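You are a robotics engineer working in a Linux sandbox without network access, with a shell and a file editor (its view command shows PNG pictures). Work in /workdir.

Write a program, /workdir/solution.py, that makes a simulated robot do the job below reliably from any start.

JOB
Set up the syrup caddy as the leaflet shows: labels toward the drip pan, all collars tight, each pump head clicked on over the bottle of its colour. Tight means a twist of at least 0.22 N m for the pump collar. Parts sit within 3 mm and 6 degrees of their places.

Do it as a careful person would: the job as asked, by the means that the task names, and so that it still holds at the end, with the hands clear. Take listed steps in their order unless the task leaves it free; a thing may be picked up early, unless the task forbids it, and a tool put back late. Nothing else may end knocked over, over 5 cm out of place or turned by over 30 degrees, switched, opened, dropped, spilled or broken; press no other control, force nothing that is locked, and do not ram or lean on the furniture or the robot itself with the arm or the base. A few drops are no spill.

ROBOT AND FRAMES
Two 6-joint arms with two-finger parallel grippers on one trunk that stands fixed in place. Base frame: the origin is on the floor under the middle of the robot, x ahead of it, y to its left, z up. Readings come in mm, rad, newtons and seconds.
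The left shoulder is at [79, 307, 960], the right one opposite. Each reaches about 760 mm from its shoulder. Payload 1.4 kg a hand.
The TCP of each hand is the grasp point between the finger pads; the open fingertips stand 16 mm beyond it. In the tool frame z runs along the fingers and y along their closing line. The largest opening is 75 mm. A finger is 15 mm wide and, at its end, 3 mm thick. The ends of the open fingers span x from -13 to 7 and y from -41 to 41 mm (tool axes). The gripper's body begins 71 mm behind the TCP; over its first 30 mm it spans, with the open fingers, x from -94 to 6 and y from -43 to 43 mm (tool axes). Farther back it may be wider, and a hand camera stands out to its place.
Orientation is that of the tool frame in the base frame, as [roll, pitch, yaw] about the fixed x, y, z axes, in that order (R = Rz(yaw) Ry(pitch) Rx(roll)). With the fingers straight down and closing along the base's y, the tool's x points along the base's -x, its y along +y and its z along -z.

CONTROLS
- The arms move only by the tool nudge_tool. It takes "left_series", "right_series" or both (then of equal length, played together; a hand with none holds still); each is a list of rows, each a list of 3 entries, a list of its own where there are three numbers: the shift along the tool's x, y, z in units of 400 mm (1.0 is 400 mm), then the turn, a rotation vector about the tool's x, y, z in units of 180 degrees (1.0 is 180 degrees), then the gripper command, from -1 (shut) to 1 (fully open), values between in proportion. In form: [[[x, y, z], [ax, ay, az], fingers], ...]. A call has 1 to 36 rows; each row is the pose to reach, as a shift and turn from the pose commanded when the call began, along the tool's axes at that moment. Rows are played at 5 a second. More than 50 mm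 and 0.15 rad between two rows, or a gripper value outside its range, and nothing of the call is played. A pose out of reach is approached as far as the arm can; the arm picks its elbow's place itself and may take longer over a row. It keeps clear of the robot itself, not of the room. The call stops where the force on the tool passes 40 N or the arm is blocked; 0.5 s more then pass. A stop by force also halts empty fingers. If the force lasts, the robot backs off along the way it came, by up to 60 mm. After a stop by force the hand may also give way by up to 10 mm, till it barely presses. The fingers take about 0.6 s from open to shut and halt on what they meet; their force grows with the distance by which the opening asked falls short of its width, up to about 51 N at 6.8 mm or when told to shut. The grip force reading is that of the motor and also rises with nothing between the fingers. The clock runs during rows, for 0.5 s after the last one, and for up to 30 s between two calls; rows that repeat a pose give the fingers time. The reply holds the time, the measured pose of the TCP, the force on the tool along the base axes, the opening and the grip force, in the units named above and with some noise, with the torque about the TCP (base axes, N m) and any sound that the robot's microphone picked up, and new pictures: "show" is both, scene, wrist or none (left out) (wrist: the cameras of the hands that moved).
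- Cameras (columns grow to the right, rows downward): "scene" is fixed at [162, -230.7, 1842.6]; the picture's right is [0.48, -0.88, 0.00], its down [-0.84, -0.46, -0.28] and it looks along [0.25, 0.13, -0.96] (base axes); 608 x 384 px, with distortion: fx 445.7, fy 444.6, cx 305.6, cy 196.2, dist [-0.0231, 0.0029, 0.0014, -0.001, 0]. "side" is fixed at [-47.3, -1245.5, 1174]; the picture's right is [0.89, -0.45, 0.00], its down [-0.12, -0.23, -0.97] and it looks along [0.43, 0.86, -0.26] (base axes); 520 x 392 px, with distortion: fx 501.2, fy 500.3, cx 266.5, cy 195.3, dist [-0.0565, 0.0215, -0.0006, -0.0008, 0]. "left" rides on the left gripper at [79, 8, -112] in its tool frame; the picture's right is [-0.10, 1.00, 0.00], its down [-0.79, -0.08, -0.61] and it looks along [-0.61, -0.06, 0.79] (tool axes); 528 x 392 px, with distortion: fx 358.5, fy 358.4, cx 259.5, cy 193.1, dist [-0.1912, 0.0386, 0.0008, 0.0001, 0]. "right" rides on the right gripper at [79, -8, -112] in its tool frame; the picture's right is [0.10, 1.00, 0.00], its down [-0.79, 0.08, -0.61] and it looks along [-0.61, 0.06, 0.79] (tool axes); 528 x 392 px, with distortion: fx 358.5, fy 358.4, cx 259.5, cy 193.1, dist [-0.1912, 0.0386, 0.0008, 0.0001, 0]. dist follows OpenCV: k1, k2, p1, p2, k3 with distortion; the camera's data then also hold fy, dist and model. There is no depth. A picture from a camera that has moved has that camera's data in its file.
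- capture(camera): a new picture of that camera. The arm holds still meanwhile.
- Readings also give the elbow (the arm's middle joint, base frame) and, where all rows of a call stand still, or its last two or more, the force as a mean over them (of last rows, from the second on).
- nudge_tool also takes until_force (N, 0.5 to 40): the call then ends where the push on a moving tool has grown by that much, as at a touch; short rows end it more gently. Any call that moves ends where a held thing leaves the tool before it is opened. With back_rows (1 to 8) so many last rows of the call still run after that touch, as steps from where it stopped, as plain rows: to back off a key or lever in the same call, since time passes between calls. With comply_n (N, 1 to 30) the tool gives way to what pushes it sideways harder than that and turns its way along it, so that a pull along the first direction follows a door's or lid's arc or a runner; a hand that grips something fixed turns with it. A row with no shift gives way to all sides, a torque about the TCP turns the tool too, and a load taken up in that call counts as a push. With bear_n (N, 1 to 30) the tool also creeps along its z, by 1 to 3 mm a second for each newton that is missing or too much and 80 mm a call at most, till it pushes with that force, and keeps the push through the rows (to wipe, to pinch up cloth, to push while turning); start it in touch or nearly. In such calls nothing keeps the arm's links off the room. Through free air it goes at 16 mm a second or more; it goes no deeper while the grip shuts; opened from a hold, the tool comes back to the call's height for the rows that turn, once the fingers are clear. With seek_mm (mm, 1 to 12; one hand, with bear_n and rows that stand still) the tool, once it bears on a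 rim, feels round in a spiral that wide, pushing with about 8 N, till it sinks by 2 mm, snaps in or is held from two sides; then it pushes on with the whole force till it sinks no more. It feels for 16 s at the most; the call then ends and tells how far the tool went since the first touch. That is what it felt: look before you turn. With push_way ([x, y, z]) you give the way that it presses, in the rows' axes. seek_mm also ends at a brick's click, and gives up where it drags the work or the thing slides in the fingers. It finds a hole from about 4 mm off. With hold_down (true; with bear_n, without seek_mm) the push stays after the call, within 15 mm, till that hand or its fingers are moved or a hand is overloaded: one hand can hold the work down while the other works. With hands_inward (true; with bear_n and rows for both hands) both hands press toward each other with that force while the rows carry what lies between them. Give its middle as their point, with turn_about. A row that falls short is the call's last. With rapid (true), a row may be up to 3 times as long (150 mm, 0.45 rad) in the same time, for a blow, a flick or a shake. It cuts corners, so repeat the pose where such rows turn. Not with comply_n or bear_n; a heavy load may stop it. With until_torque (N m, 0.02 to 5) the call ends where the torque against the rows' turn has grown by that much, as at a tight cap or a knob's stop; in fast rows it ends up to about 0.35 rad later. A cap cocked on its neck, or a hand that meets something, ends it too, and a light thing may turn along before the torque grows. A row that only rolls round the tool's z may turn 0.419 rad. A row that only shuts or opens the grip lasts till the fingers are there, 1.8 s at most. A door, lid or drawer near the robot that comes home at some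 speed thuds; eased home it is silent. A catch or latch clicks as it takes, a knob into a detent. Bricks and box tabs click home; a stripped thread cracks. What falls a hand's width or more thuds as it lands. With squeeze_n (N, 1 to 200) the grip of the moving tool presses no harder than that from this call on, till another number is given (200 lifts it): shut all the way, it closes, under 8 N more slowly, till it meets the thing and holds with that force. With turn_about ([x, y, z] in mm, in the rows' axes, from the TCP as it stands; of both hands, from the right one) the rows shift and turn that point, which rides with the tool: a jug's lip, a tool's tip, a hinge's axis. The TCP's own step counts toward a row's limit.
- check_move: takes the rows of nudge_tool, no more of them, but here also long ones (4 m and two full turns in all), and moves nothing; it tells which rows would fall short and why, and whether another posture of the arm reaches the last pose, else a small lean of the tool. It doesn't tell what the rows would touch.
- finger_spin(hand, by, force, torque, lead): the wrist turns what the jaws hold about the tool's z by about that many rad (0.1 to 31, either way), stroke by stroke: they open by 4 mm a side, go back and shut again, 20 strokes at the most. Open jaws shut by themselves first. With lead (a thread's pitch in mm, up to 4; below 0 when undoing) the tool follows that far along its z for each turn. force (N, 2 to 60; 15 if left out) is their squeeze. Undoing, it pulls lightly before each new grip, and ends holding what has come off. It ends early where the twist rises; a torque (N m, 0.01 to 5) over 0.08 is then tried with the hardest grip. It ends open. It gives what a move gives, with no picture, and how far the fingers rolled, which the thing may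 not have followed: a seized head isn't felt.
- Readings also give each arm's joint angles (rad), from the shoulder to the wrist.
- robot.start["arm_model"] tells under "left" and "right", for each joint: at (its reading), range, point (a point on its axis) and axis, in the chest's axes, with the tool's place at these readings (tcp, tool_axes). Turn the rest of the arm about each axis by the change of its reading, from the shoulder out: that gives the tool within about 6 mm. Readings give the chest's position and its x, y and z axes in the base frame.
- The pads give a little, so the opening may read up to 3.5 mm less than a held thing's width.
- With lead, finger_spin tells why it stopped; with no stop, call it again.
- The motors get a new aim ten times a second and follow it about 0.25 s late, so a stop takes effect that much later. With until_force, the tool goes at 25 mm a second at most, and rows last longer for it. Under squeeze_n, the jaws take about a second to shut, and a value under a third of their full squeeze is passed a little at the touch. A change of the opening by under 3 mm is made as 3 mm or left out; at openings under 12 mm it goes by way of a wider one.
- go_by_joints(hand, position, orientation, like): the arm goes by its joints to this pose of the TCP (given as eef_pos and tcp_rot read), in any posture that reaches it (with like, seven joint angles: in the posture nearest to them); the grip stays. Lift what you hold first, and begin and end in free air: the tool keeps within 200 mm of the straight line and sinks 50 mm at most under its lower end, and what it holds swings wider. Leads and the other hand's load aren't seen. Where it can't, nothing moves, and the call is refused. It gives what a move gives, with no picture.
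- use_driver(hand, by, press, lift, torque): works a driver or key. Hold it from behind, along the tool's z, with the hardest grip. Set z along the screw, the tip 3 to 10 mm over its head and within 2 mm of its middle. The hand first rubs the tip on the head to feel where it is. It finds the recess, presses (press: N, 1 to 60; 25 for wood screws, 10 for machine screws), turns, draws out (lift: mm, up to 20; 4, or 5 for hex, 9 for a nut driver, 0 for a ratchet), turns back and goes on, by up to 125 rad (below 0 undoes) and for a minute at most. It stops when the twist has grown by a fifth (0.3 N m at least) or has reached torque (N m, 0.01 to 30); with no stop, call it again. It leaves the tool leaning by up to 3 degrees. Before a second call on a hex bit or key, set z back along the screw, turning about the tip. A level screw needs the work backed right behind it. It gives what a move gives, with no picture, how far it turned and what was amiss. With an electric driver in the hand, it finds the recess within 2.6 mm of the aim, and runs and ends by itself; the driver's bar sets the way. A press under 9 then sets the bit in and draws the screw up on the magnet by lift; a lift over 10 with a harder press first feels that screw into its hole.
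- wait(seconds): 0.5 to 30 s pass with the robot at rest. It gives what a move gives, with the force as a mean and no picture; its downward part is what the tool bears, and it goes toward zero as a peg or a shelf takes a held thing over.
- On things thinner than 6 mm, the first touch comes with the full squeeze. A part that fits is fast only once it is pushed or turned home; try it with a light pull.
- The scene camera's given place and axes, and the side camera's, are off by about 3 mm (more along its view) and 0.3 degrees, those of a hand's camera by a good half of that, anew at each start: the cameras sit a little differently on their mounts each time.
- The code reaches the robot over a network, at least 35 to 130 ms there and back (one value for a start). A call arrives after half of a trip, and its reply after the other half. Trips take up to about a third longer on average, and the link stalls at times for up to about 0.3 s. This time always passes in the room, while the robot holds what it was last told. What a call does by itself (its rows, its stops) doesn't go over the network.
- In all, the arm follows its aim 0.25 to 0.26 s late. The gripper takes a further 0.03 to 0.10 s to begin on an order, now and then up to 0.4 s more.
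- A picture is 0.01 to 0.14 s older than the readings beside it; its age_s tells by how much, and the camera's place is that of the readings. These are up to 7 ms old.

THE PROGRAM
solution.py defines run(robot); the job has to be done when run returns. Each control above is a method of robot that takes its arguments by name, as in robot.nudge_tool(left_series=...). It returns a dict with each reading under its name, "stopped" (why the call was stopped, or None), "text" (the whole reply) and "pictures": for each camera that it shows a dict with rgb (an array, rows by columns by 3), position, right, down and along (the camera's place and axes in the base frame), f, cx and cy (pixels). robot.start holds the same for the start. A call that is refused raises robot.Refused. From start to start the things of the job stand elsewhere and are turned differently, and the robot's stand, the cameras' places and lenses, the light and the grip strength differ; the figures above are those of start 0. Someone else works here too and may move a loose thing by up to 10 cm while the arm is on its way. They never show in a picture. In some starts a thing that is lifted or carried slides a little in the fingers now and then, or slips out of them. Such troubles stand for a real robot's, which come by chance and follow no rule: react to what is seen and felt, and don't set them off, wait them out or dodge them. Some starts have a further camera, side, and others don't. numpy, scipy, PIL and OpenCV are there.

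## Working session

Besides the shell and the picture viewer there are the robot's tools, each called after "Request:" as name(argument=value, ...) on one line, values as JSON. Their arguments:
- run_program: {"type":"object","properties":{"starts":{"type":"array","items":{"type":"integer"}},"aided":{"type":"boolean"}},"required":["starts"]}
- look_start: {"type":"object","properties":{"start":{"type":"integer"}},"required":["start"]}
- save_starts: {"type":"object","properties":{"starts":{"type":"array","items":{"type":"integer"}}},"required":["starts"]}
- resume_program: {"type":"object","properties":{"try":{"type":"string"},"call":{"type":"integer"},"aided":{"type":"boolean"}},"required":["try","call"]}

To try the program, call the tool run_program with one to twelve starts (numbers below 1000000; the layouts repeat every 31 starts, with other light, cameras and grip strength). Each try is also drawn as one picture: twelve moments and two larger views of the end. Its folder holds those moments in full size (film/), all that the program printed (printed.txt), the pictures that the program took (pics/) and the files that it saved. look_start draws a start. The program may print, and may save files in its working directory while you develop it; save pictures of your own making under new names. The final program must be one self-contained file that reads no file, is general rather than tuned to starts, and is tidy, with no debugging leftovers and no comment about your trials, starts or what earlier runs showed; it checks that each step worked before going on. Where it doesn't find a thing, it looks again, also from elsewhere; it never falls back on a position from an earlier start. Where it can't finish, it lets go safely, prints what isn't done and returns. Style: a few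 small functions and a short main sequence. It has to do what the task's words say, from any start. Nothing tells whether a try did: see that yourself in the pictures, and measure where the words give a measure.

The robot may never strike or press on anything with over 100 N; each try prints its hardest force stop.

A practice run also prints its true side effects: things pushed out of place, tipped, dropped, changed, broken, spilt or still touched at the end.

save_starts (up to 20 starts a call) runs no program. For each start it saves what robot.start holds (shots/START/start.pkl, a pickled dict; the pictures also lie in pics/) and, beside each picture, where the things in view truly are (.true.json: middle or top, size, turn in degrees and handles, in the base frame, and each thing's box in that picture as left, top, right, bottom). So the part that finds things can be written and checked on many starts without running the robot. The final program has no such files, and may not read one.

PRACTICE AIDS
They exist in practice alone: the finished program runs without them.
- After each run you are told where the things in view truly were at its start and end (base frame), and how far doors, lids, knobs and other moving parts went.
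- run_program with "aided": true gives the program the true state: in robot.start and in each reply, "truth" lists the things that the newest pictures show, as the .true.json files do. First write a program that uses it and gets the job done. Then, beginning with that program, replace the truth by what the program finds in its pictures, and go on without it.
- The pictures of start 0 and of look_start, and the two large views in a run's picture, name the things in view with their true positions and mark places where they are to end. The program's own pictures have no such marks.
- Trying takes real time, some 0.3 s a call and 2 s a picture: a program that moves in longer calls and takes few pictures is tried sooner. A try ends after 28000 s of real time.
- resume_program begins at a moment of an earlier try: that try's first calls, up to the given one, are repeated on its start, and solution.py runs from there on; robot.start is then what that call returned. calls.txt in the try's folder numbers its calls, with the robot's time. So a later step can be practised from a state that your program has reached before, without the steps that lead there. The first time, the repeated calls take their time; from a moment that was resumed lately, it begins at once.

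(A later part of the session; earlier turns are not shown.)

```bash
cd /workdir && for s in 3 9 10; do echo S$s; grep -B5 -A5 "XX" runs/019_start$s/say.txt | sed 's/^\[\([0-9]*\) [0-9]*s\] */\1 /' | cut -c1-160; done; grep -h "  find" runs/019_start{0,2,4,5,6,8,12,13}/say.txt | cut -c1-150 | head -30
```

```text
S3
350 strokes left [  10.   70. -140.]
353 look collar q=0.73 true[421  38 882] z874 yaw63 tilt0 e-t[1.9 5.7 0.9] | caddy 0.74
355 look collar q=0.71 true[421  38 882] z874 yaw63 tilt0 e-t[1.9 5.7 0.9] | caddy 0.77
356 reached miss [-0.5  0.1 -0.4]
385 !! nudge_tool stopped in row 7 (left hand): the torque grew by the amount asked; the commanded pose is now the measured one []
386 XX stopped in row 7 (left hand): the torque grew by the amount asked; the commanded pose is now the measured one
391 tw tip[424.5  42.1 874.4] lag[-0.4  3.5 -6.6] F[-0.1, -2.5, 3.2] M[0.0, -0.06, 0.16] w33.9
392 tw tip[424.7  42.3 874.5] lag[-0.6  3.3 -7. ] F[1.6, -3.1, 4.0] M[-0.04, -0.11, 0.36] w33.9
393 tw tip[423.8  42.7 874.3] lag[-1.9  1.1 -8.8] F[-1.2, 0.2, 2.4] M[-0.07, -0.1, 0.44] w33.8
394 tw tip[423.3  43.3 874.1] lag[-1.7 -0.5 -7.7] F[-0.2, -0.7, 2.2] M[-0.07, -0.09, 0.59] w33.8
395 tw tip[423.   43.4 874.3] lag[-0.1 -1.1  0.1] F[-0.5, 0.1, 0.3] M[-0.04, -0.09, -0.01] w33.8
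--
398 strokes right [ 15. 110. -50.]
402 look collar q=0.78 true[445 -36 882] z874 yaw77 tilt0 e-t[2.8 5.9 0.7] | caddy None
404 look collar q=0.78 true[445 -36 882] z874 yaw77 tilt0 e-t[2.8 5.9 0.7] | caddy 0.65
405 reached miss [0.  1.4 0. ]
436 !! nudge_tool stopped in row 23 (right hand): the torque grew by the amount asked; the commanded pose is now the measured one []
437 XX stopped in row 23 (right hand): the torque grew by the amount asked; the commanded pose is now the measured one
442 tw tip[445.8 -28.9 871.5] lag[ 0.5 -3.3  5.6] F[3.6, 3.0, 1.7] M[-0.09, 0.15, 0.26] w33.4
443 tw tip[446.3 -28.7 871.5] lag[-0.1 -3.4  5.7] F[3.9, 1.9, -0.4] M[-0.09, 0.14, 0.41] w33.4
444 tw tip[446.9 -29.  871.5] lag[-0.7 -3.1  5.7] F[4.4, 1.7, 0.3] M[-0.05, 0.2, 0.56] w33.4
445 tw tip[446.9 -29.1 871.1] lag[-2.5  0.1  0.4] F[3.1, 2.7, 2.2] M[-0.04, 0.06, 0.04] w33.4
448 look collar q=0.71 true[446 -36 876] z868 yaw61 tilt0 e-t[ 2.3  6.3 -0.2] | caddy 0.79
--
448 strokes right [ 10. 120. -70.]
450 look collar q=0.75 true[ 470 -109  882] z874 yaw-42 tilt0 e-t[4.2 5.2 0.2] | caddy 0.59
452 look collar q=0.72 true[ 470 -109  882] z874 yaw-42 tilt0 e-t[4.3 5.3 0.1] | caddy 0.69
453 reached miss [0.3 0.9 1. ]
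483 !! nudge_tool stopped in row 21 (right hand): the torque grew by the amount asked; the commanded pose is now the measured one []
484 XX stopped in row 21 (right hand): the torque grew by the amount asked; the commanded pose is now the measured one
489 tw tip[ 472.6 -103.9  871.6] lag[ 4.3 -1.8  8.3] F[2.4, 0.9, -2.0] M[-0.02, 0.11, 0.18] w34.4
490 tw tip[ 473.2 -103.7  872.3] lag[ 9.6  0.3 13.9] F[1.5, 0.5, -5.0] M[-0.06, 0.22, 0.35] w34.4
491 tw tip[ 473.3 -103.4  872.3] lag[ 3.7 -2.2  8.3] F[3.2, 0.4, -1.8] M[-0.04, 0.22, 0.54] w34.4
492 tw tip[ 473.3 -103.5  871.9] lag[2.3 0.7 3.7] F[-4.0, -1.7, -3.0] M[-0.04, -0.02, 0.05] w34.4
495 find red head [] was [356.3 267.8] 0.20
495 look collar q=0.61 true[ 470 -110  876] z868 yaw-58 tilt0 e-t[ 3.8  6.  -0.1] | caddy 0.78
495 == put_head 0 real 1573 cpu 55
495 pick yellow head left tilt 15 cost 1.89 to [424.  44. 900.]
499 find yellow head [(1.38, 316, 429)] was [353.  474.9] 0.02
499 look yellow head q=0.62 true[305 422 752] z740 yaw-87 tilt0 e-t[-3.1  7.1  0.5] dyaw 0.3 | caddy None
499 XX the yellow head has moved
499 pick yellow head left tilt 15 cost 1.96 to [424.  44. 900.]
501 look yellow head q=0.69 true[305 422 752] z740 yaw-87 tilt0 e-t[-3.   6.9  0.5] dyaw 0.5 | caddy None
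503 look yellow head q=0.72 true[305 422 752] z740 yaw-87 tilt0 e-t[-3.1  6.9  0.6] dyaw 0.4 | caddy None
504 reached miss [-0.3 -1.2  0.3]
506 picked w 25.80
S9
334 strokes right [ 15. 110. -60.]
337 look collar q=0.71 true[461 -72 882] z874 yaw132 tilt0 e-t[ 6.7 -8.2  0.6] | caddy None
339 look collar q=0.67 true[461 -72 882] z874 yaw132 tilt0 e-t[ 6.7 -8.2  0.6] | caddy None
341 reached miss [-0.5 -0.2  0.9]
369 !! nudge_tool stopped in row 12 (right hand): the torque grew by the amount asked; the commanded pose is now the measured one []
370 XX stopped in row 12 (right hand): the torque grew by the amount asked; the commanded pose is now the measured one
374 tw tip[466.5 -81.5 873.2] lag[0.5 3.4 4.4] F[1.6, -0.6, 1.0] M[-0.11, 0.04, 0.12] w33.9
375 tw tip[466.3 -81.6 873.4] lag[1.5 1.8 4.2] F[3.4, 0.9, 0.7] M[-0.06, 0.15, 0.18] w33.9
376 tw tip[466.7 -80.7 873.3] lag[ 3.4 -3.1  4.2] F[3.7, 1.5, -0.6] M[-0.11, 0.16, 0.23] w33.6
377 tw tip[467.1 -80.4 873.2] lag[ 3.  -3.5  4.4] F[2.7, 1.7, -0.2] M[-0.01, 0.04, 0.34] w33.3
378 tw tip[466.9 -80.2 873.1] lag[ 2.9 -3.2  4.5] F[1.3, 1.1, 0.0] M[0.0, 0.04, 0.53] w33.3
--
382 strokes right [ 15. 120. -80.]
384 look collar q=0.70 true[ 452 -149  882] z874 yaw-121 tilt0 e-t[ 6.1 -8.6  0.3] | caddy 0.65
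386 look collar q=0.65 true[ 452 -149  882] z874 yaw-121 tilt0 e-t[ 6.1 -8.6  0.3] | caddy 0.67
387 reached miss [ 0.   0.2 -0. ]
413 !! nudge_tool stopped in row 15 (right hand): the torque grew by the amount asked; the commanded pose is now the measured one []
414 XX stopped in row 15 (right hand): the torque grew by the amount asked; the commanded pose is now the measured one
418 tw tip[ 459.  -158.3  874.8] lag[-0.7  4.2  3.8] F[4.0, -0.1, -0.5] M[0.03, -0.01, 0.23] w33.9
419 tw tip[ 459.1 -158.6  874.6] lag[-0.8  4.5  4. ] F[2.7, -2.0, 0.8] M[0.12, -0.08, 0.39] w33.9
420 tw tip[ 458.2 -158.7  874.6] lag[-0.2  5.3  4. ] F[2.6, -1.6, 0.2] M[0.04, -0.07, 0.57] w33.9
421 tw tip[ 458.3 -158.9  874.6] lag[1.  0.7 2.7] F[0.4, -0.3, -0.6] M[0.03, -0.03, 0.05] w33.9
424 find yellow head [(0.77, 406, 55), (0.76, 406, 55)] was [406.6  54.7] 0.35
--
424 strokes right [ 15. 110. -90.]
427 look collar q=0.75 true[ 444 -227  882] z874 yaw43 tilt0 e-t[ 4.4 -9.   0.2] | caddy 0.67
429 look collar q=0.67 true[ 444 -227  882] z874 yaw43 tilt0 e-t[ 4.5 -9.   0.2] | caddy 0.70
430 reached miss [1.1 0.3 0.7]
454 !! nudge_tool stopped in row 17 (right hand): the torque grew by the amount asked; the commanded pose is now the measured one []
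455 XX stopped in row 17 (right hand): the torque grew by the amount asked; the commanded pose is now the measured one
459 tw tip[ 449.1 -235.9  873.4] lag[-0.   4.   3.6] F[2.1, -0.8, 0.1] M[-0.01, -0.03, 0.18] w33.1
460 tw tip[ 449.  -236.2  873.4] lag[0.3 3.2 3.6] F[2.0, -1.5, 0.0] M[0.06, -0.05, 0.37] w33.1
461 tw tip[ 449.1 -237.3  873.6] lag[0.7 1.1 3.3] F[2.7, -2.1, 0.7] M[0.15, 0.11, 0.54] w33.1
462 tw tip[ 448.6 -237.4  873.7] lag[1.2 1.3 1.7] F[0.1, 0.0, -0.3] M[0.04, 0.06, 0.02] w33.1
465 look collar q=0.55 true[ 445 -227  876] z868 yaw27 tilt0 e-t[ 3.9 -8.3  0.1] | caddy 0.75
--
535 look red head q=0.72 true[ 439 -147  912] z900 yaw-97 tilt1 e-t[ 5.4 -9.   0.2] dyaw -0.2 | caddy 0.56
535 == put_head 2 real 1754 cpu 61
535 pick blue head left tilt 10 cost 3.94 to [380.  59. 740.]
538 find blue head [] was [363.  224.3] 0.00
538 look blue head q=0.00 true[304 167 752] z740 yaw62 tilt0 e-t[72.6 52.3  0.5] dyaw 8.0 | caddy None
538 XX the blue head does not show where it was
540 find blue head [(1.45, 299, 167)] was None 0.00
540 pick blue head right tilt 15 cost 2.34 to [ 449. -235.  901.]
543 look blue head q=0.81 true[304 167 752] z740 yaw62 tilt0 e-t[ 8.8 -7.1  0.5] dyaw -0.2 | caddy None
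545 look blue head q=0.80 true[304 167 752] z740 yaw62 tilt0 e-t[ 8.6 -7.   0.6] dyaw -0.1 | caddy None
546 reached miss [-0.6 -1.  -1. ]
S10
244 look pump q=0.56 true[424 -85 845] z778 yaw-61 tilt0 e-t[-0.9  1.3 -0.3] | caddy 0.67
244 == put_collar 0 real 683 cpu 34
244 pick collar left tilt 20 cost 2.07 to [428.  73. 874.]
248 find collar [(1.79, 511, 422), (1.78, 511, 422)] was [507.9 365. ] -0.00
248 look collar q=0.92 true[511 419 748] z740 yaw72 tilt0 e-t[ 0.2  3.6 -0.3] | caddy None
248 XX the collar has moved
248 pick collar left tilt 20 cost 2.08 to [428.  73. 874.]
250 look collar q=0.89 true[511 419 748] z740 yaw72 tilt0 e-t[ 0.3  3.4 -0.3] | caddy None
252 look collar q=0.82 true[511 419 748] z740 yaw72 tilt0 e-t[ 0.3  3.4 -0.3] | caddy None
253 reached miss [-0.3  0.4 -0.3]
255 picked w 34.60
--
333 strokes left [  15.   70. -130.]
336 look collar q=0.76 true[429  71 882] z874 yaw25 tilt0 e-t[ 0.3  1.  -0.3] | caddy 0.68
338 look collar q=0.78 true[429  71 882] z874 yaw25 tilt0 e-t[ 0.4  1.  -0.4] | caddy 0.71
339 reached miss [-0.7 -0.6 -1.2]
363 !! nudge_tool stopped in row 14 (left hand): the torque grew by the amount asked; the commanded pose is now the measured one []
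364 XX stopped in row 14 (left hand): the torque grew by the amount asked; the commanded pose is now the measured one
368 tw tip[429.3  71.2 871.8] lag[3.8 4.4 6.3] F[0.2, -3.8, 0.3] M[-0.05, -0.06, 0.2] w34.3
369 tw tip[428.8  71.1 871.7] lag[3.9 4.  6.4] F[0.9, -2.9, -0.4] M[-0.03, -0.06, 0.39] w34.3
370 tw tip[428.8  72.6 871.6] lag[4.1 2.8 6.5] F[0.0, -2.7, -0.6] M[0.03, -0.05, 0.4] w33.9
371 tw tip[429.1  73.  871.7] lag[-0.7 -4.9  6.3] F[3.0, -1.0, 0.1] M[-0.04, 0.08, 0.38] w33.2
372 tw tip[429.4  73.1 871.9] lag[-1.  -5.   6.2] F[3.7, -2.9, 0.5] M[0.06, 0.15, 0.56] w33.2
--
376 strokes left [  15.   40. -120.]
378 look collar q=0.70 true[426  -8 882] z874 yaw-3 tilt0 e-t[0.1 0.9 0.3] | caddy 0.64
380 look collar q=0.70 true[426  -8 882] z874 yaw-3 tilt0 e-t[0.2 0.8 0.2] | caddy 0.66
381 reached miss [-0.4 -1.2 -1.1]
410 !! nudge_tool stopped in row 24 (left hand): the torque grew by the amount asked; the commanded pose is now the measured one []
411 XX stopped in row 24 (left hand): the torque grew by the amount asked; the commanded pose is now the measured one
415 tw tip[425.2  -7.9 872.1] lag[3.3 0.1 7.3] F[-0.5, -1.4, -1.8] M[0.0, -0.09, 0.22] w34.3
416 tw tip[424.9  -7.8 872.4] lag[ 0.4 -3.9  7. ] F[2.2, -2.9, -0.9] M[0.02, -0.05, 0.41] w33.9
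417 tw tip[425.5  -6.5 872.4] lag[ 0.4 -4.5  7. ] F[1.7, -1.9, -0.9] M[0.02, -0.03, 0.41] w33.6
418 tw tip[425.7  -6.5 872.5] lag[ 1.3 -3.2  7. ] F[0.2, -0.3, -2.5] M[0.07, 0.0, 0.44] w33.2
419 tw tip[425.3  -6.9 872.5] lag[ 2.4 -2.   7. ] F[1.9, -3.2, -0.4] M[0.05, -0.05, 0.6] w33.2
--
423 strokes right [ 15. 130. -70.]
427 look collar q=0.78 true[424 -86 882] z874 yaw60 tilt0 e-t[0.4 0.9 0.5] | caddy 0.78
429 look collar q=0.79 true[424 -86 882] z874 yaw60 tilt0 e-t[0.4 1.  0.5] | caddy 0.79
430 reached miss [ 0.5  0.  -0.6]
456 !! nudge_tool stopped in row 14 (right hand): the torque grew by the amount asked; the commanded pose is now the measured one []
457 XX stopped in row 14 (right hand): the torque grew by the amount asked; the commanded pose is now the measured one
462 tw tip[422.  -85.4 872. ] lag[ 1.7 -1.   4. ] F[1.0, 0.8, 1.3] M[0.06, -0.05, 0.18] w32.9
463 tw tip[422.3 -85.5 872.2] lag[ 2.9 -3.3  3.7] F[3.1, 1.2, 0.7] M[0.1, -0.06, 0.39] w32.9
464 tw tip[422.2 -85.8 872. ] lag[ 2.9 -2.8  3.8] F[1.4, 1.4, -0.5] M[0.07, -0.06, 0.52] w32.9
465 tw tip[422.1 -85.9 871.9] lag[ 0.2 -1.2  0.2] F[1.4, 0.3, -1.3] M[0.01, -0.04, -0.03] w32.9
468 look collar q=0.55 true[423 -85 876] z868 yaw44 tilt0 e-t[0.4 0.8 1.7] | caddy 0.71
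[78 132s]   find yellow head [(0.69, 527, 319), (0.68, 527, 319)] was [529.1 321. ] 0.38
[3 6s]   find rack [(1.04, 428, -368), (1.02, 428, -368)] was None None
[151 246s]   find yellow head [(0.95, 380, 347), (0.94, 380, 348)] was [380.9 346. ] 0.31
[111 182s]   find collar [(0.44, 238, -107), (0.31, 239, -107)] was [ 252.7 -110.5] 0.35
[137 231s]   find blue head [(0.82, 328, 304), (0.8, 328, 304)] was [328.4 302.8] 0.27
[402 703s]   find yellow head [] was [403.   83.2] 0.38
[61 116s]   find blue bottle [(0.83, 485, -29), (0.82, 495, -42)] was [493.7 -41.2] 0.33
[3 6s]   find rack [(1.01, 527, -309), (0.51, 538, -165)] was None None
[15 32s]   find collar [(1.25, 314, 79), (1.24, 314, 79)] was [309.4  80. ] 0.39
[38 66s]   find collar [(1.02, 308, 81), (0.7, 267, 107)] was [314.3  81.2] 0.36
[52 92s]   find collar [(1.29, 308, 81), (1.28, 308, 81)] was [314.2  81.5] 0.09
[60 104s]   find red bottle [(1.02, 562, 253), (0.89, 556, 249)] was [564.9 254.3] 0.39
```

```bash
cd /workdir && ls && wc -l src/* && cat src/10_geometry.py src/20_shapes.py
```

```text
__pycache__
both.sh
cal009.pkl
common.py
dbg.py
dbg_run.py
e1.py
e10.py
e11.py
e12.py
e2.py
e3.py
e4.py
e5.py
e6.py
e7.py
e8.py
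e9.py
ed.py
fake.py
k0.py
kin.py
lib0.py
load.py
mk.sh
mont.py
old
pics
refit.py
runs
shots
show.py
solution.py
src
start0
t1.py
t10.py
t11.py
t12.py
t13.py
t14.py
t15.py
t16.py
t17.py
t18.py
t19.py
t2.py
t20.py
t21.py
t22.py
t23.py
t24.py
t25.py
t26.py
t27.py
t28.py
t29.py
t3.py
t30.py
t31.py
t32.py
t33.py
t34.py
t35.py
t36.py
t37.py
t38.py
t39.py
t4.py
t40.py
t41.py
t42.py
t43.py
t5.py
t6.py
t7.py
t8.py
t9.py
t9lib.py
view
vis.py
zoom.py
  133 src/10_geometry.py
  114 src/20_shapes.py
  251 src/30_belief.py
  147 src/40_find.py
  162 src/50_arm.py
  103 src/60_plan.py
  217 src/70_cell.py
   83 src/75_moves.py
  417 src/80_steps.py
   92 src/90_main.py
 1719 total
"""Sets up the syrup caddy: drip pan, bottles, pumps, collars and heads, in the leaflet's order.

Shape models of the parts are fitted to the pictures. One Kalman filter holds the poses of the parts
together with the errors of the arms and cameras. Lengths are in mm, angles in rad.
"""
from collections import namedtuple
from functools import cached_property

import cv2
import numpy as np
from numpy.linalg import inv, norm
from scipy.sparse.csgraph import dijkstra
from scipy.spatial.transform import Rotation

TABLE = 740.0
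UP = np.array([0.0, 0.0, 1.0])
DEG = np.pi / 180


# ---------------------------------------------------------------- poses

def pose(turn=None, place=(0, 0, 0)):
    T = np.eye(4)
    T[:3, 3] = place
    if turn is not None:
        T[:3, :3] = turn
    return T


def rot(vector):
    return cv2.Rodrigues(np.asarray(vector, float))[0]


def twist(x):
    return pose(rot(x[3:]), x[:3])


def untwist(T):
    return np.r_[T[:3, 3], Rotation.from_matrix(T[:3, :3]).as_rotvec()]


def flat(x=0.0, y=0.0, z=0.0, yaw=0.0):
    return pose(rot(UP * yaw), (x, y, z))


def quarter(turns):
    return flat(yaw=turns * np.pi / 2)


def shifted(T, by):
    return pose(None, by) @ T


def yaw_of(T):
    return np.arctan2(-T[0, 1], T[1, 1])


def wrap(angle):
    return (angle + np.pi) % (2 * np.pi) - np.pi


def carry(T, points):
    return points @ T[:3, :3].T + T[:3, 3]


def unit(v):
    return v / np.maximum(norm(v, axis=-1, keepdims=True), 1e-9)


def adjoint(T):
    """Takes a small twist in the frame T to the parent frame."""
    R = T[:3, :3]
    return np.block([[R, np.cross(T[:3, 3], R.T).T], [np.zeros((3, 3)), R]])


def between(A, B, step, turn):
    """Evenly spaced poses after A up to B, no farther apart than step and turn."""
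    d = untwist(inv(A) @ B)
    n = int(np.ceil(max(norm(d[:3]) / step, norm(d[3:]) / turn, 1e-6)))
    return [A @ twist(d * k / n) for k in range(1, n + 1)]


def pointing(place, yaw, tilt):
    """A tool pose whose fingers lean from straight down toward the heading yaw."""
    return pose(rot(UP * yaw) @ rot([0, -tilt, 0]) @ np.diag([-1.0, 1.0, -1.0]), place)


# ---------------------------------------------------------------- the arms' kinematics

SIDES = {"left": 1, "right": -1}
LOW = np.array([-2.583, -1.536, 0.45, -1.536, 0.035, -2.059])
HIGH = np.array([3.019, 2.059, 3.054, 1.536, 3.107, 2.059])
REST = np.array([0, 0, 1, 1, 1, 0]) * np.pi / 2
JOINT_PLACES = np.array([[60, 300, 920], [80, 300, 960], [80, 300, 1224],
                         [325, 300, 1284], [325, 300, 1210], [325, 300, 1175]], float)


def forward(s, q):
    """The tool's pose and the joints' screws (6 x 6, base frame) for the arm on side s."""
    axes = np.array([[0, 0, -s], [0, 1, 0], [0, 1, 0], [0, 1, 0], [s, 0, 0], [0, 0, s]], float)
    T, places, ways = np.eye(4), [], []
    for place, axis, angle in zip(JOINT_PLACES * [1, s, 1], axes, q - REST):
        places.append(carry(T, place))
        ways.append(T[:3, :3] @ axis)
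        R = rot(axis * angle)
        T = T @ pose(R, place - R @ place)
    return T @ pointing((281, 300 * s, 1043.7), 0, 0), np.c_[np.cross(places, ways), ways].T


def inverse(s, T):
    """The joint angles for a tool pose; out of reach, the elbow's angle falls below its range."""
    x, z = T[:3, 0], T[:3, 2]
    wrist = T[:3, 3] - 44 * x - 166.3 * z - [60, 300 * s, 960]
    heading = np.arctan2(wrist[1], wrist[0])
    out = np.array([np.cos(heading), np.sin(heading), 0])
    pitch = np.arctan2(-z @ out, -z[2])
    lean = np.arcsin(np.clip(z[1] * out[0] - z[0] * out[1], -1, 1))
    far, high = np.hypot(*wrist[:2]) - 20 + 74 * np.sin(pitch), wrist[2] + 74 * np.cos(pitch)
    upper, lower = 264, np.hypot(245, 60)
    bend = np.arccos(np.clip((far ** 2 + high ** 2 - upper ** 2 - lower ** 2) / (2 * upper * lower), -1, 1))
    q2 = np.arctan2(far, high) - np.arctan2(lower * np.sin(bend), upper + lower * np.cos(bend))
    q3 = bend + np.arctan2(60, 245)
    ahead = out * np.cos(pitch) - UP * np.sin(pitch)
    roll = np.arctan2(np.linalg.det([ahead, x, z]), -ahead @ x)
    return np.array([-s * heading, q2, q3, pitch + np.pi - q2 - q3, s * lean + np.pi / 2, s * roll])


def slack(s, T):
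    """How far the joints stay from their limits at a tool pose."""
    q = inverse(s, T)
    return min((q - LOW).min(), (HIGH - q).min())


# ---------------------------------------------------------------- shapes of the parts

def box(x, y, z0, z1, a, b, corner=0.0, fillet=0.0):
    """An upright prism about (x, y) with half widths a and b."""
    return x, y, z0, z1, a, b, corner, fillet


def rod(z0, z1, radius, fillet=0.0):
    return box(0, 0, z0, z1, radius, radius, radius, fillet)


def line(a, b, radius=0.0):
    """Edge samples: place, direction and the radius by which the edge is rounded."""
    a, b = np.array(a, float), np.array(b, float)
    n = max(2, int(norm(b - a)))
    return np.c_[a + np.outer((np.arange(n) + 0.5) / n, b - a), np.tile(unit(b - a), (n, 1)), np.full(n, radius)]


def ring(x, y, z, a, b, corner=0.0, radius=0.0):
    parts = []
    for k in range(4):
        p, q = (a - corner, b - corner) if k % 2 == 0 else (b - corner, a - corner)
        n = int(corner * np.pi / 2)
        t = (np.arange(n) + 0.5) / max(n, 1) * np.pi / 2
        c, s = np.cos(t), np.sin(t)
        E = np.c_[p + corner * c, q + corner * s, 0 * t, -s, c, 0 * t, np.full(n, radius)]
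        if q > 0.5:
            E = np.vstack([line((p + corner, -q, 0), (p + corner, q, 0), radius), E])
        T = flat(x, y, z, k * np.pi / 2)
        parts.append(np.c_[carry(T, E[:, :3]), E[:, 3:6] @ T[:3, :3].T, E[:, 6]])
    return np.vstack(parts)


def edges_of(x, y, z0, z1, a, b, corner, fillet):
    corners = sorted({(x + i * (a - corner), y + j * (b - corner)) for i in (-1, 1) for j in (-1, 1)})
    rings = [ring(x, y, z, a - fillet, b - fillet, corner - fillet, fillet) for z in (z0 + fillet, z1 - fillet)]
    return np.vstack(rings + [line((*c, z0 + fillet), (*c, z1 - fillet), corner) for c in corners])


def panel(y, x, z0, z1):
    corners = [(x, y, z0), (-x, y, z0), (-x, y, z1), (x, y, z1)]
    return np.vstack([line(corners[i - 1], corners[i]) for i in range(4)])


class Shape:
    def __init__(self, solids, marks=(), plain=(), keep=None):
        """The edges of the solids and the marks show in pictures; plain solids only take up room."""
        self.solids = np.array([*solids, *plain], float)
        self.edges = np.vstack([edges_of(*s) for s in solids] + list(marks))
        if keep:
            self.edges = self.edges[keep(*self.edges[:, :3].T)]
        self.hulls = [np.vstack([ring(x, y, z, a, b, corner)[::3, :3] for z in (z0, z1)])
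                      for x, y, z0, z1, a, b, corner, _ in self.solids]
        self.footprint = np.vstack([np.vstack(self.hulls)[::4] * [k, k, 0] for k in (1, 0.4)]) + 7.5 * UP
        x, y, z0, z1, a, b = self.solids.T[:6]
        low, high = np.c_[x - a, y - b, z0].min(0), np.c_[x + a, y + b, z1].max(0)
        self.middle, self.radius = (low + high) / 2, norm(high - low) / 2

    def distance(self, points):
        """Signed distance of points from the surface."""
        nearest = np.inf
        for x, y, z0, z1, a, b, corner, fillet in self.solids:
            u, v = np.abs(points[..., 0] - x) - a + corner, np.abs(points[..., 1] - y) - b + corner
            u = np.hypot(np.maximum(u, 0), np.maximum(v, 0)) + np.minimum(np.maximum(u, v), 0) - corner + fillet
            v = np.abs(points[..., 2] - (z0 + z1) / 2) - (z1 - z0) / 2 + fillet
            d = np.hypot(np.maximum(u, 0), np.maximum(v, 0)) + np.minimum(np.maximum(u, v), 0) - fillet
            nearest = np.minimum(nearest, d)
        return nearest

    def hides(self, points, eye):
        ways = unit(eye - points)
        along = ((self.middle - points) * ways).sum(1)
        near = norm(points + ways * np.maximum(along, 0)[:, None] - self.middle, axis=1) < self.radius
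        first = np.maximum(along - self.radius, 0)[near, None]
        steps = first + np.linspace(0, 1, 40) ** 1.6 * (along[near, None] + self.radius - first)
        near[near] = self.distance(points[near, None] + ways[near, None] * steps[..., None]).min(1) < -0.4
        return near

    def outline(self, eye, every):
        """Places and directions of the edges and silhouettes that the eye sees."""
        E = self.edges[::every]
        across = unit(np.cross(E[:, 3:6], E[:, :3] - eye))
        round_ = E[:, 6] > 0
        E, across = np.vstack([E, E[round_]]), np.vstack([across, -across[round_]])
        points = E[:, :3] + across * E[:, 6:]
        real = (E[:, 6] == 0) | (self.distance(points + 0.5 * across) > 0.48)
        real[real] = ~self.hides(points[real], eye)
        return points[real], E[real, 3:6]


POCKETS = {"yellow": (-78, 28, 12), "red": (0, 28, 12), "blue": (78, 28, 12)}
RECESS = (0, -38, 12)
SHAPES = {
    "caddy": Shape([box(0, 28, 19, 42, 120, 37), box(0, 0, 0, 19, 120, 65)],
                   [ring(x, y, 42, 24, 24) for x, y, _ in POCKETS.values()]
                   + [ring(0, -38, 19, 101.5, 20.6), panel(-9.2, 55, 26.9, 40.2)],
                   [box(0, 28, 0, 42, 120, 37)], lambda x, y, z: (z > 4) & ((y < -8.9) | (abs(z - 19) > 0.1))),
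    "pan": Shape([box(0, 0, 0, 18, 100.2, 20, 6)],
                 [line((x + d, -16, 17.7), (x + d, 16, 17.7)) for x in range(-88, 89, 11) for d in (-1.6, 1.6)],
                 keep=lambda x, y, z: z > 1),
    "bottle": Shape([box(0, 0, 0, 106.3, 22.8, 22.8, 3.6, 3.6), rod(106.3, 109.8, 15), rod(118, 126, 13)],
                    [ring(0, 0, 126, 8.5, 8.5, 8.5), line((0, 0, 110), (0, 0, 118), 12)], [rod(109, 119, 12)]),
    "rack": Shape([box(0, 0, 92, 112, 95, 20), box(0, 0, 0, 8, 95, 35)] + [box(x, 0, 8, 92, 5, 20) for x in (-90, 90)],
                  keep=lambda x, y, z: (z > 2) & ((abs(x) < 94.9) | (abs(z - 92) > 0.1))),
    "pump": Shape([rod(0, 70, 2.6), rod(72, 100, 7.5), rod(100, 102.5, 12.1), rod(102.5, 122.3, 7), rod(122.3, 134, 4)],
                  keep=lambda x, y, z: (z < 67) | (z > 71)),
    "collar": Shape([rod(0, 15.5, 17.75)], [ring(0, 0, 15.5, 7.2, 7.2, 7.2)]),
    "head": Shape([rod(0, 15, 11.4), rod(17, 25, 13.4, 1.7)],
                  [line((0, -15, 20), (0, -35, 19.5), 3.5), line((0, -37.3, 18), (0, -40.3, 12.5), 3.5)],
                  [rod(14, 18, 11.4), box(0, -25, 16.7, 22.9, 3.1, 14, 3.1, 3.1), box(0, -39, 12, 20, 2, 2, 2)],
                  lambda x, y, z: (y < -14) | (z < 14) | (z > 18.8)),
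}
```

```bash
cd /workdir && cat src/30_belief.py src/40_find.py
```

```text
# ---------------------------------------------------------------- what is known, and how well

class Belief:
    """A Kalman filter over slots of six numbers each."""

    def __init__(self, slots=30):
        self.x, self.P = np.zeros(6 * slots), np.zeros((6 * slots, 6 * slots))
        self.free = [slice(6 * k, 6 * k + 6) for k in range(slots)]

    def slot(self, spread):
        slot = self.free.pop()
        self.fade(slot, spread, 0)
        return slot

    def fade(self, slot, spread, keep):
        """Keeps that share of what is known of a slot; the rest falls back to zero with that spread."""
        self.x[slot] *= keep
        self.P[slot] *= keep
        self.P[:, slot] *= keep
        self.loosen(slot, np.multiply(spread, np.sqrt(1 - keep ** 2)))

    def loosen(self, slot, spread):
        self.P[slot, slot] += np.diag(np.square(spread))

    def update(self, G, info, pull):
        """Takes in a measurement of G x, given by its information matrix and vector."""
        PG = self.P @ G.T
        gain = PG @ inv(np.eye(6) + info @ G @ PG)
        self.x += gain @ pull
        self.P -= gain @ info @ PG.T
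        self.P = (self.P + self.P.T) / 2


def spread(place, height, lean, yaw):
    return np.array([place, place, height, lean, lean, yaw])


class Frame:
    """A frame whose pose on its parent (or in the base frame) is estimated."""

    def __init__(self, belief, T, doubt, parent=None):
        self.belief, self.slot, self.guess, self.parent = belief, belief.slot(doubt), T, parent
        self.table = np.array([0.07, -0.17, 5.05])

    @property
    def lost(self):
        return self.guess is None or bool(self.parent and self.parent.lost)

    def put(self, T, doubt, parent=None):
        self.guess, self.parent = T, parent
        self.belief.fade(self.slot, doubt, 0)

    def local(self):
        return self.guess @ twist(self.belief.x[self.slot])

    def pose(self):
        return self.parent.pose() @ self.local() if self.parent else self.local()

    def jacobian(self):
        J = self.parent.jacobian() if self.parent else np.zeros((6, len(self.belief.x)))
        J[:, self.slot] += adjoint(self.pose())
        return J

    def relative(self, other):
        """The pose in another frame, and how a small twist of it depends on the belief."""
        T = self.pose()
        return inv(other.pose()) @ T, adjoint(inv(T)) @ (self.jacobian() - other.jacobian())


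class Thing(Frame):
    def __init__(self, belief, kind, colour=None):
        super().__init__(belief, None, np.zeros(6))
        self.kind, self.colour, self.shape = kind, colour, SHAPES[kind]
        self.name = f"{colour} {kind}" if colour else kind
        self.last_place, self.agreement, self.faces = None, None, np.zeros(4)

    def lose(self):
        self.last_place = self.pose()[:2, 3]
        self.guess = self.parent = None

    def rests_on(self, other):
        return self is other or isinstance(self.parent, Thing) and self.parent.rests_on(other)


# ---------------------------------------------------------------- measuring in pictures

FINGER = np.array([[6.5, 0, 15], [6.5, 3, 15], [-4, 0, 15], [-4, 3, 15], [7, 0, -62], [7, 26, -50], [7, 25, -70],
                   [-52, 0, -34], [-52, 14, -34], [-62, 0, -62]], float)
Fit = namedtuple("Fit", "twist info pull agreement share")


def sample(image, uv):
    uv = uv.astype(np.float32)
    return cv2.remap(image, uv[..., 0], uv[..., 1], cv2.INTER_LINEAR, borderMode=cv2.BORDER_REPLICATE)


def blur(image, sigma):
    return cv2.GaussianBlur(image, (0, 0), sigma)


def camera_pose(data):
    return pose(Rotation.from_matrix(np.c_[data["right"], data["down"], data["along"]]).as_matrix(), data["position"])


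class Picture:
    def __init__(self, data, camera, opening=None):
        """A picture from the camera's frame; a hand's picture has the fingers in it at that opening."""
        self.data, self.camera = data, camera
        self.light = blur((data["rgb"].astype(np.float32) / 255 + 0.01) ** 2.2, 0.7)
        self.gain = 26 / (blur(self.light.mean(2), 4) + 0.006) ** 0.7
        self.clear = np.zeros(self.gain.shape, np.uint8)
        self.clear[3:-3, 3:-3] = 1
        if opening is not None:
            self.mask_fingers(opening)
        gx, gy = (cv2.Sobel(self.light, -1, k, 1 - k) * self.gain[..., None] / 8 for k in (1, 0))
        xx, xy, yy = (blur((a * b).sum(2), 0.6) for a, b in ((gx, gx), (gx, gy), (gy, gy)))
        self.grain = np.dstack([xx - yy, 2 * xy]) * (self.clear / (xx + yy + 2.5))[..., None]

    @cached_property
    def paints(self):
        return paints(self)

    def mask_fingers(self, opening):
        hand = np.zeros_like(self.clear)
        hand[int(self.data["cy"] + 105):] = 1
        for s in (-1, 1):
            uv = self.pixels(carry(inv(self.camera.local()), (FINGER + [0, opening / 2, 0]) * [1, s, 1]))
            cv2.fillConvexPoly(hand, cv2.convexHull(uv.astype(np.int32)), 1)
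        self.clear[cv2.dilate(hand, np.ones((9, 9))) > 0] = 0

    def pixels(self, points):
        """Where points, given in the camera's frame, show."""
        d = self.data
        k1, k2, p1, p2, k3 = d["dist"]
        depth = np.maximum(points[..., 2], 1.0)
        x, y = points[..., 0] / depth, points[..., 1] / depth
        r = np.minimum(x * x + y * y, 1.6)
        g = 1 + r * (k1 + r * (k2 + r * k3))
        return np.stack([d["f"] * (x * g + 2 * p1 * x * y + p2 * (r + 2 * x * x)) + d["cx"],
                         d["fy"] * (y * g + p1 * (r + 2 * y * y) + 2 * p2 * x * y) + d["cy"]], -1)

    def read(self, image, uv):
        """The nearest pixels' values; outside the picture, those of its border."""
        h, w = self.clear.shape
        return image[np.clip(uv[..., 1] + 0.5, 0, h - 1).astype(int), np.clip(uv[..., 0] + 0.5, 0, w - 1).astype(int)]

    def shows(self, T, points, others):
        """Which points of the frame T lie in the picture with nothing else before them."""
        seen = self.read(self.clear, self.pixels(carry(T, points))) > 0
        for shape, place in others:
            back = inv(place)
            seen[seen] = ~shape.hides(carry(back @ T, points[seen]), back[:3, 3])
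        return seen

    def trace(self, shape, T, others, gap=2.0):
        """The shape's visible outline at the pose T in the camera's frame, about every gap pixels."""
        every = max(1, int(gap * norm(carry(T, shape.middle)) / self.data["f"] + 0.5))
        points, ways = shape.outline(inv(T)[:3, 3], every)
        seen = self.shows(T, points, others)
        points, ways = points[seen], ways[seen]
        uv = self.pixels(carry(T, points))
        along = unit(self.pixels(carry(T, points + 0.2 * ways)) - uv)
        flow = np.stack([(self.pixels(carry(T @ twist(d), points)) - uv) / d.sum()
                         for d in np.diag(spread(0.1, 0.1, 1e-3, 1e-3))], -1)
        return uv, along[:, ::-1] * [-1, 1], flow, seen.mean() if len(seen) else 0

    def agreement(self, grain, uv, across):
        """From 0 for clutter toward 1 where the picture's edges run as the outline does."""
        g = self.read(grain, uv)
        return (g[..., 0] @ (across[:, 0] ** 2 - across[:, 1] ** 2) + g[..., 1] @ (2 * across.prod(1))) / len(across)

    def nearest_edges(self, uv, across, reach):
        """For each outline point, the offset of the likeliest edge across it and a weight."""
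        s = np.arange(-reach - 1, reach + 1.01, 0.5)
        path = uv[:, None] + across[:, None] * s[:, None]
        along = across[:, None, ::-1] * [-1, 1]
        v = sum(sample(self.light, path + k * along) for k in (-1, 0, 1)) / 3
        g = norm(v[:, 2:] - v[:, :-2], axis=2) * self.read(self.gain, uv)[:, None]
        a, b, c = g[:, :-2], g[:, 1:-1], g[:, 2:]
        score = ((b >= a) & (b > c) & (b > 1.2)) * np.sqrt(b) * np.exp(-(s[2:-2] / reach) ** 2)
        best = np.arange(len(uv)), score.argmax(1)
        a, b, c = a[best], b[best], c[best]
        return s[2:-2][best[1]] + 0.25 * (a - c) / np.minimum(a - 2 * b + c, -1e-6), (score[best] > 0) * b / (b + 4)


def search(picture, uv, across, flow, prior):
    """The twist, within the prior's doubt, that lays the outline best on the picture's edges."""
    every = 1 + len(uv) // 130
    uv, across, flow = uv[::every], across[::every], flow[::every]
    motion = np.einsum("nai,naj->ij", flow, flow) / len(uv)
    doubt = np.sqrt(np.trace(motion @ prior))
    rng, stiff, best = np.random.default_rng(0), inv(prior), np.zeros((1, 6))
    for size, count, sigma, keep in ((1e3, int(min(300 + 30 * doubt ** 2, 12000)), min(doubt / 2, 2.5), 30),
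                                     (2.0, 1500, 1.2, 8), (0.8, 400, 0.5, 1)):
        root = np.linalg.cholesky(inv(stiff / 1.7 + motion / size ** 2))
        tries = np.vstack([best, best[rng.integers(len(best), size=count)] + rng.normal(size=(count, 6)) @ root.T])
        moved = uv + (tries @ flow.reshape(-1, 6).T).reshape(len(tries), -1, 2)
        score = picture.agreement(blur(picture.grain, max(sigma, 0.5)), moved, across)
        best = tries[np.argsort(0.004 * ((tries @ stiff) * tries).sum(1) - score)[:keep]]
    return best[0]


def fit(picture, shape, T, prior, others=()):
    """Fits a shape to the picture's edges near the pose T (camera's frame)."""
    uv, across, flow, _ = picture.trace(shape, T, others)
    if len(uv) < 14:
        return None
    x, stiff = search(picture, uv, across, flow, prior), inv(prior)
    for reach in (3, 2, 1.5):
        uv, across, flow, share = picture.trace(shape, T @ twist(x), others)
        if len(uv) < 14:
            return None
        offset, weight = picture.nearest_edges(uv, across, reach)
        H = np.einsum("na,nai->ni", across, flow)
        offset = offset + H @ x
        for _ in range(5):
            w = weight / (1 + ((offset - H @ x) * 3 / reach) ** 2) ** 2 / (0.5 + len(uv) / 300)
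            info, pull = H.T @ (H * w[:, None]), H.T @ (w * offset)
            x = np.linalg.solve(info + stiff, pull)
    return Fit(x, info, pull, picture.agreement(picture.grain, uv, across), share)


def around(picture, thing, things):
    """The shapes of the other things, with their poses in the camera's frame."""
    back = inv(picture.camera.pose())
    return [(t.shape, back @ t.pose()) for t in things if t is not thing]


def measure(picture, thing, things, slide=None):
    """Corrects the belief by what the picture shows of a thing. Gives the agreement, None if out of view.

    slide is a further doubt about the thing; it is taken on only if it gives a clearly better fit.
    """
    belief, others = thing.belief, around(picture, thing, things)
    T, G = thing.relative(picture.camera)
    floor = np.diag(spread(0.15, 0.15, 0.002, 0.002) ** 2)
    prior = G @ belief.P @ G.T + floor
    found = fit(picture, thing.shape, T, prior, others)
    if found is None or found.share < (0.1 if thing.kind == "caddy" else 0.3):
        return None
    if slide is not None:
        wide = fit(picture, thing.shape, T, prior + slide, others)
        if wide and wide.agreement > max(found.agreement + 0.1, 0.35):
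            belief.P[thing.slot, thing.slot] += slide
            found = wide
    if found.agreement > 0.3:
        soften = inv(np.eye(6) + found.info @ floor)
        belief.update(G, soften @ found.info, soften @ found.pull)
    return found.agreement


# ---------------------------------------------------------------- finding parts by colour and silhouette

def band(v, low, high, soft):
    return np.clip(np.minimum(v - low, high - v) / soft + 0.5, 0, 1)


def ratios(picture):
    """For each pixel the logarithms of red over green, of blue over green, and of green."""
    r, g, b = np.log(blur(picture.data["rgb"].astype(np.float32), 0.6) + 8).transpose(2, 0, 1)
    return np.dstack([r - g, b - g, g])


def balance(picture, things):
    """Takes the bare table, where enough of it shows, as the camera's white card."""
    grid = np.array([[x, y, TABLE] for x in range(345, 590, 8) for y in range(-320, 130, 8)], float)
    back = inv(picture.camera.pose())
    grid = grid[picture.shows(back, grid, around(picture, None, things))]
    if len(grid) > 120:
        v = picture.read(ratios(picture), picture.pixels(carry(back, grid)))
        picture.camera.table = np.median(v[v[:, 2] >= np.median(v[:, 2])], 0)


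def paints(picture):
    """For each colour or material, how much each pixel looks like it."""
    red, blue, light = (ratios(picture) - picture.camera.table).astype(np.float32).transpose(2, 0, 1)
    hue, deep = np.arctan2(blue, red) / DEG, np.hypot(red, blue)
    grey = band(deep, -1, 0.26, 0.1) * np.maximum(band(blue - red, 0.075, 9, 0.06), band(light, -9, -0.75, 0.3))
    return {"red": band(hue, -12, 38, 10) * band(deep, 0.17, 9, 0.15),
            "blue": band(hue, 108, 160, 10) * band(deep, 0.25, 9, 0.12),
            "yellow": band(hue, -88, -46, 10) * band(deep, 0.27, 9, 0.25),
            "caddy": band(hue, -45, 20, 10) * band(deep, 0.1, 0.6, 0.08) * band(light, -9, -0.2, 0.2),
            "rack": band(hue, -72, -38, 10) * band(deep, 0.16, 0.55, 0.1),
            "collar": grey * band(light, -9, -0.1, 0.3),
            "pan": grey * band(blur(light, 2), -9, 0.1, 0.2),
            "pump": grey * band(light, -0.6, 9, 0.3),
            "table": band(deep, -1, 0.1, 0.08) * band(light, -0.85, 9, 0.3)}


YAWS = {"caddy": range(0, 180, 6), "rack": range(0, 180, 6), "pan": range(0, 180, 6), "bottle": range(0, 90, 15),
        "head": range(0, 360, 15), "collar": (0,), "pump": (0,)}


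def disc(radius):
    return cv2.getStructuringElement(cv2.MORPH_ELLIPSE, (int(radius) * 2 + 1,) * 2)


def silhouette(size, polygons):
    mask = np.zeros(size, np.uint8)
    for points in polygons:
        cv2.fillConvexPoly(mask, cv2.convexHull(np.clip(points * 16, -1e5, 1e5).astype(np.int32)), 1, shift=4)
    return mask


def evidence(picture, thing, others):
    """How much each pixel looks like the thing and like its surroundings, where nothing else shows."""
    hulls = [carry(T, hull) for shape, T in others for hull in shape.hulls]
    polygons = [picture.pixels(hull) for hull in hulls if hull[:, 2].min() > 10]
    free = picture.clear > cv2.dilate(silhouette(picture.clear.shape, polygons), np.ones((3, 3)))
    paint, table = picture.paints[thing.colour or thing.kind], picture.paints["table"]
    return np.where(free[..., None], np.dstack([paint, (1 - paint + table) / 2]), [0.3, 0.7]).astype(np.float32)


def match(picture, shown, shape, poses, half, cell):
    """Slides the shape's silhouettes at some poses over the table, by up to half (x, y); gives the best match."""
    eye, middle = picture.camera.pose()[:3, 3], carry(poses[0], shape.middle)
    pad = int((shape.radius + 1.5 * shape.middle[2] + 15) / cell)
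    nx, ny = (int(h / cell) + pad for h in half)
    shifts = np.stack(np.meshgrid(np.arange(-nx, nx + 1), np.arange(-ny, ny + 1), [0]), -1)[:, :, 0] * cell
    plan = sample(shown, picture.pixels(carry(inv(picture.camera.pose()), middle + shifts)))
    plan[..., 0] = cv2.morphologyEx(plan[..., 0], cv2.MORPH_CLOSE, disc(8 / cell))
    scores = []
    for T in poses:
        rays = [carry(T, hull) - eye for hull in shape.hulls]
        shadows = [eye + ray * (middle[2] - eye[2]) / np.minimum(ray[:, 2:], -1) - middle for ray in rays]
        polygons = [shadow[:, :2] / cell + pad for shadow in shadows]
        body = silhouette((2 * pad + 1,) * 2, polygons)
        halo = cv2.dilate(body, disc(9 / cell)) - body
        if shape is SHAPES["bottle"]:
            body &= 1 - silhouette(body.shape, polygons[1:])
        scores.append(sum(cv2.matchTemplate(plan[..., k].copy(), (m / max(m.sum(), 1)).astype(np.float32), cv2.TM_CCORR)
                          for k, m in enumerate((body, halo))) - 1)
    k, i, j = np.unravel_index(np.argmax(scores), np.shape(scores))
    return scores[k][i, j], shifted(poses[k], shifts[pad + i, pad + j])


def find(picture, thing, others, low, high):
    """The likeliest poses of a thing that stands on the table between two corners, with scores up to 2."""
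    shown, shape, back = evidence(picture, thing, others), thing.shape, inv(picture.camera.pose())

    def turned(place):
        return [flat(*place, TABLE, yaw * DEG) for yaw in YAWS[thing.kind]]

    tile = min(20 * (picture.camera.pose()[2, 3] - TABLE) / shape.middle[2], 200)
    xs, ys = (np.linspace(a, b, int((b - a) / tile) * 2 + 3) for a, b in zip(low, high))
    half, rough, found = (xs[1] - xs[0], ys[1] - ys[0]), [], []
    for x in xs[1::2]:
        for y in ys[1::2]:
            corners = np.array([[x + i * half[0], y + j * half[1], TABLE] for i in (-1, 0, 1) for j in (-1, 0, 1)])
            if picture.shows(back, corners + UP * shape.middle[2], ()).any():
                rough.append(match(picture, shown, shape, turned((x, y)), half, 4))
    for score, T in sorted(rough, key=lambda v: -v[0])[:4]:
        score, T = match(picture, shown, shape, turned(T[:2, 3]), (15, 15), 3 if shape.radius > 100 else 1.5)
        for T in (T, T @ quarter(2))[:1 + (thing.kind == "caddy")]:
            fitted = fit(picture, shape, back @ T, np.diag(spread(2.5, 0.2, 0.002, 0.07) ** 2), others)
            if fitted and score > 0.25:
                T = T @ twist(fitted.twist)
                found.append((score + fitted.agreement, flat(*T[:2, 3], TABLE, yaw_of(T))))
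    return sorted(found, key=lambda v: -v[0])


def front_edge(picture):
    """Where the table begins."""
    grid = np.array([[[x, y, TABLE] for y in range(-250, 251, 10)] for x in range(390, 150, -2)], float)
    bare = picture.read(picture.paints["table"], picture.pixels(carry(inv(picture.camera.pose()), grid))).mean(1)
    return grid[np.argmax(bare < bare.min() + 0.25), 0, 0] - 8


# ---------------------------------------------------------------- the bottles' labels

LABEL = np.array([[x, -22.8, z] for x in (-13, 13) for z in range(48, 75, 3)]
                 + [[x, -22.8, 50] for x in (-10, -7, 7, 10)], float)
BESIDE_LABEL = np.array([[x, -22.8, z] for x in (-12, -6, 0, 6, 12) for z in (36, 94)], float)


def facing(T):
    """How squarely a camera sees the front of a bottle that has the pose T in its frame."""
    return unit(carry(T, LABEL.mean(0))) @ T[:3, 1]


def read_faces(picture, bottle, things):
    """Adds up, for each face of a bottle, the evidence that it bears the label."""
    others = around(picture, bottle, things)
    for k in range(4):
        T = inv(picture.camera.pose()) @ bottle.pose() @ quarter(k)
        if facing(T) > 0.25:
            on, beside = (picture.read(picture.paints[bottle.colour], picture.pixels(carry(T, points)))
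                          [picture.shows(T, points, others)] for points in (LABEL, BESIDE_LABEL))
            if len(on) > 8 and len(beside) > 3:
                bottle.faces[k] += facing(T) * (beside.mean() - 2 * on.mean())


def label_candidates(bottle):
    """The faces that may bear the label."""
    best = bottle.faces.max()
    return [k for k in range(4) if bottle.faces[k] > max(best - 0.4, -0.2) or bottle.faces[k] == best]
```

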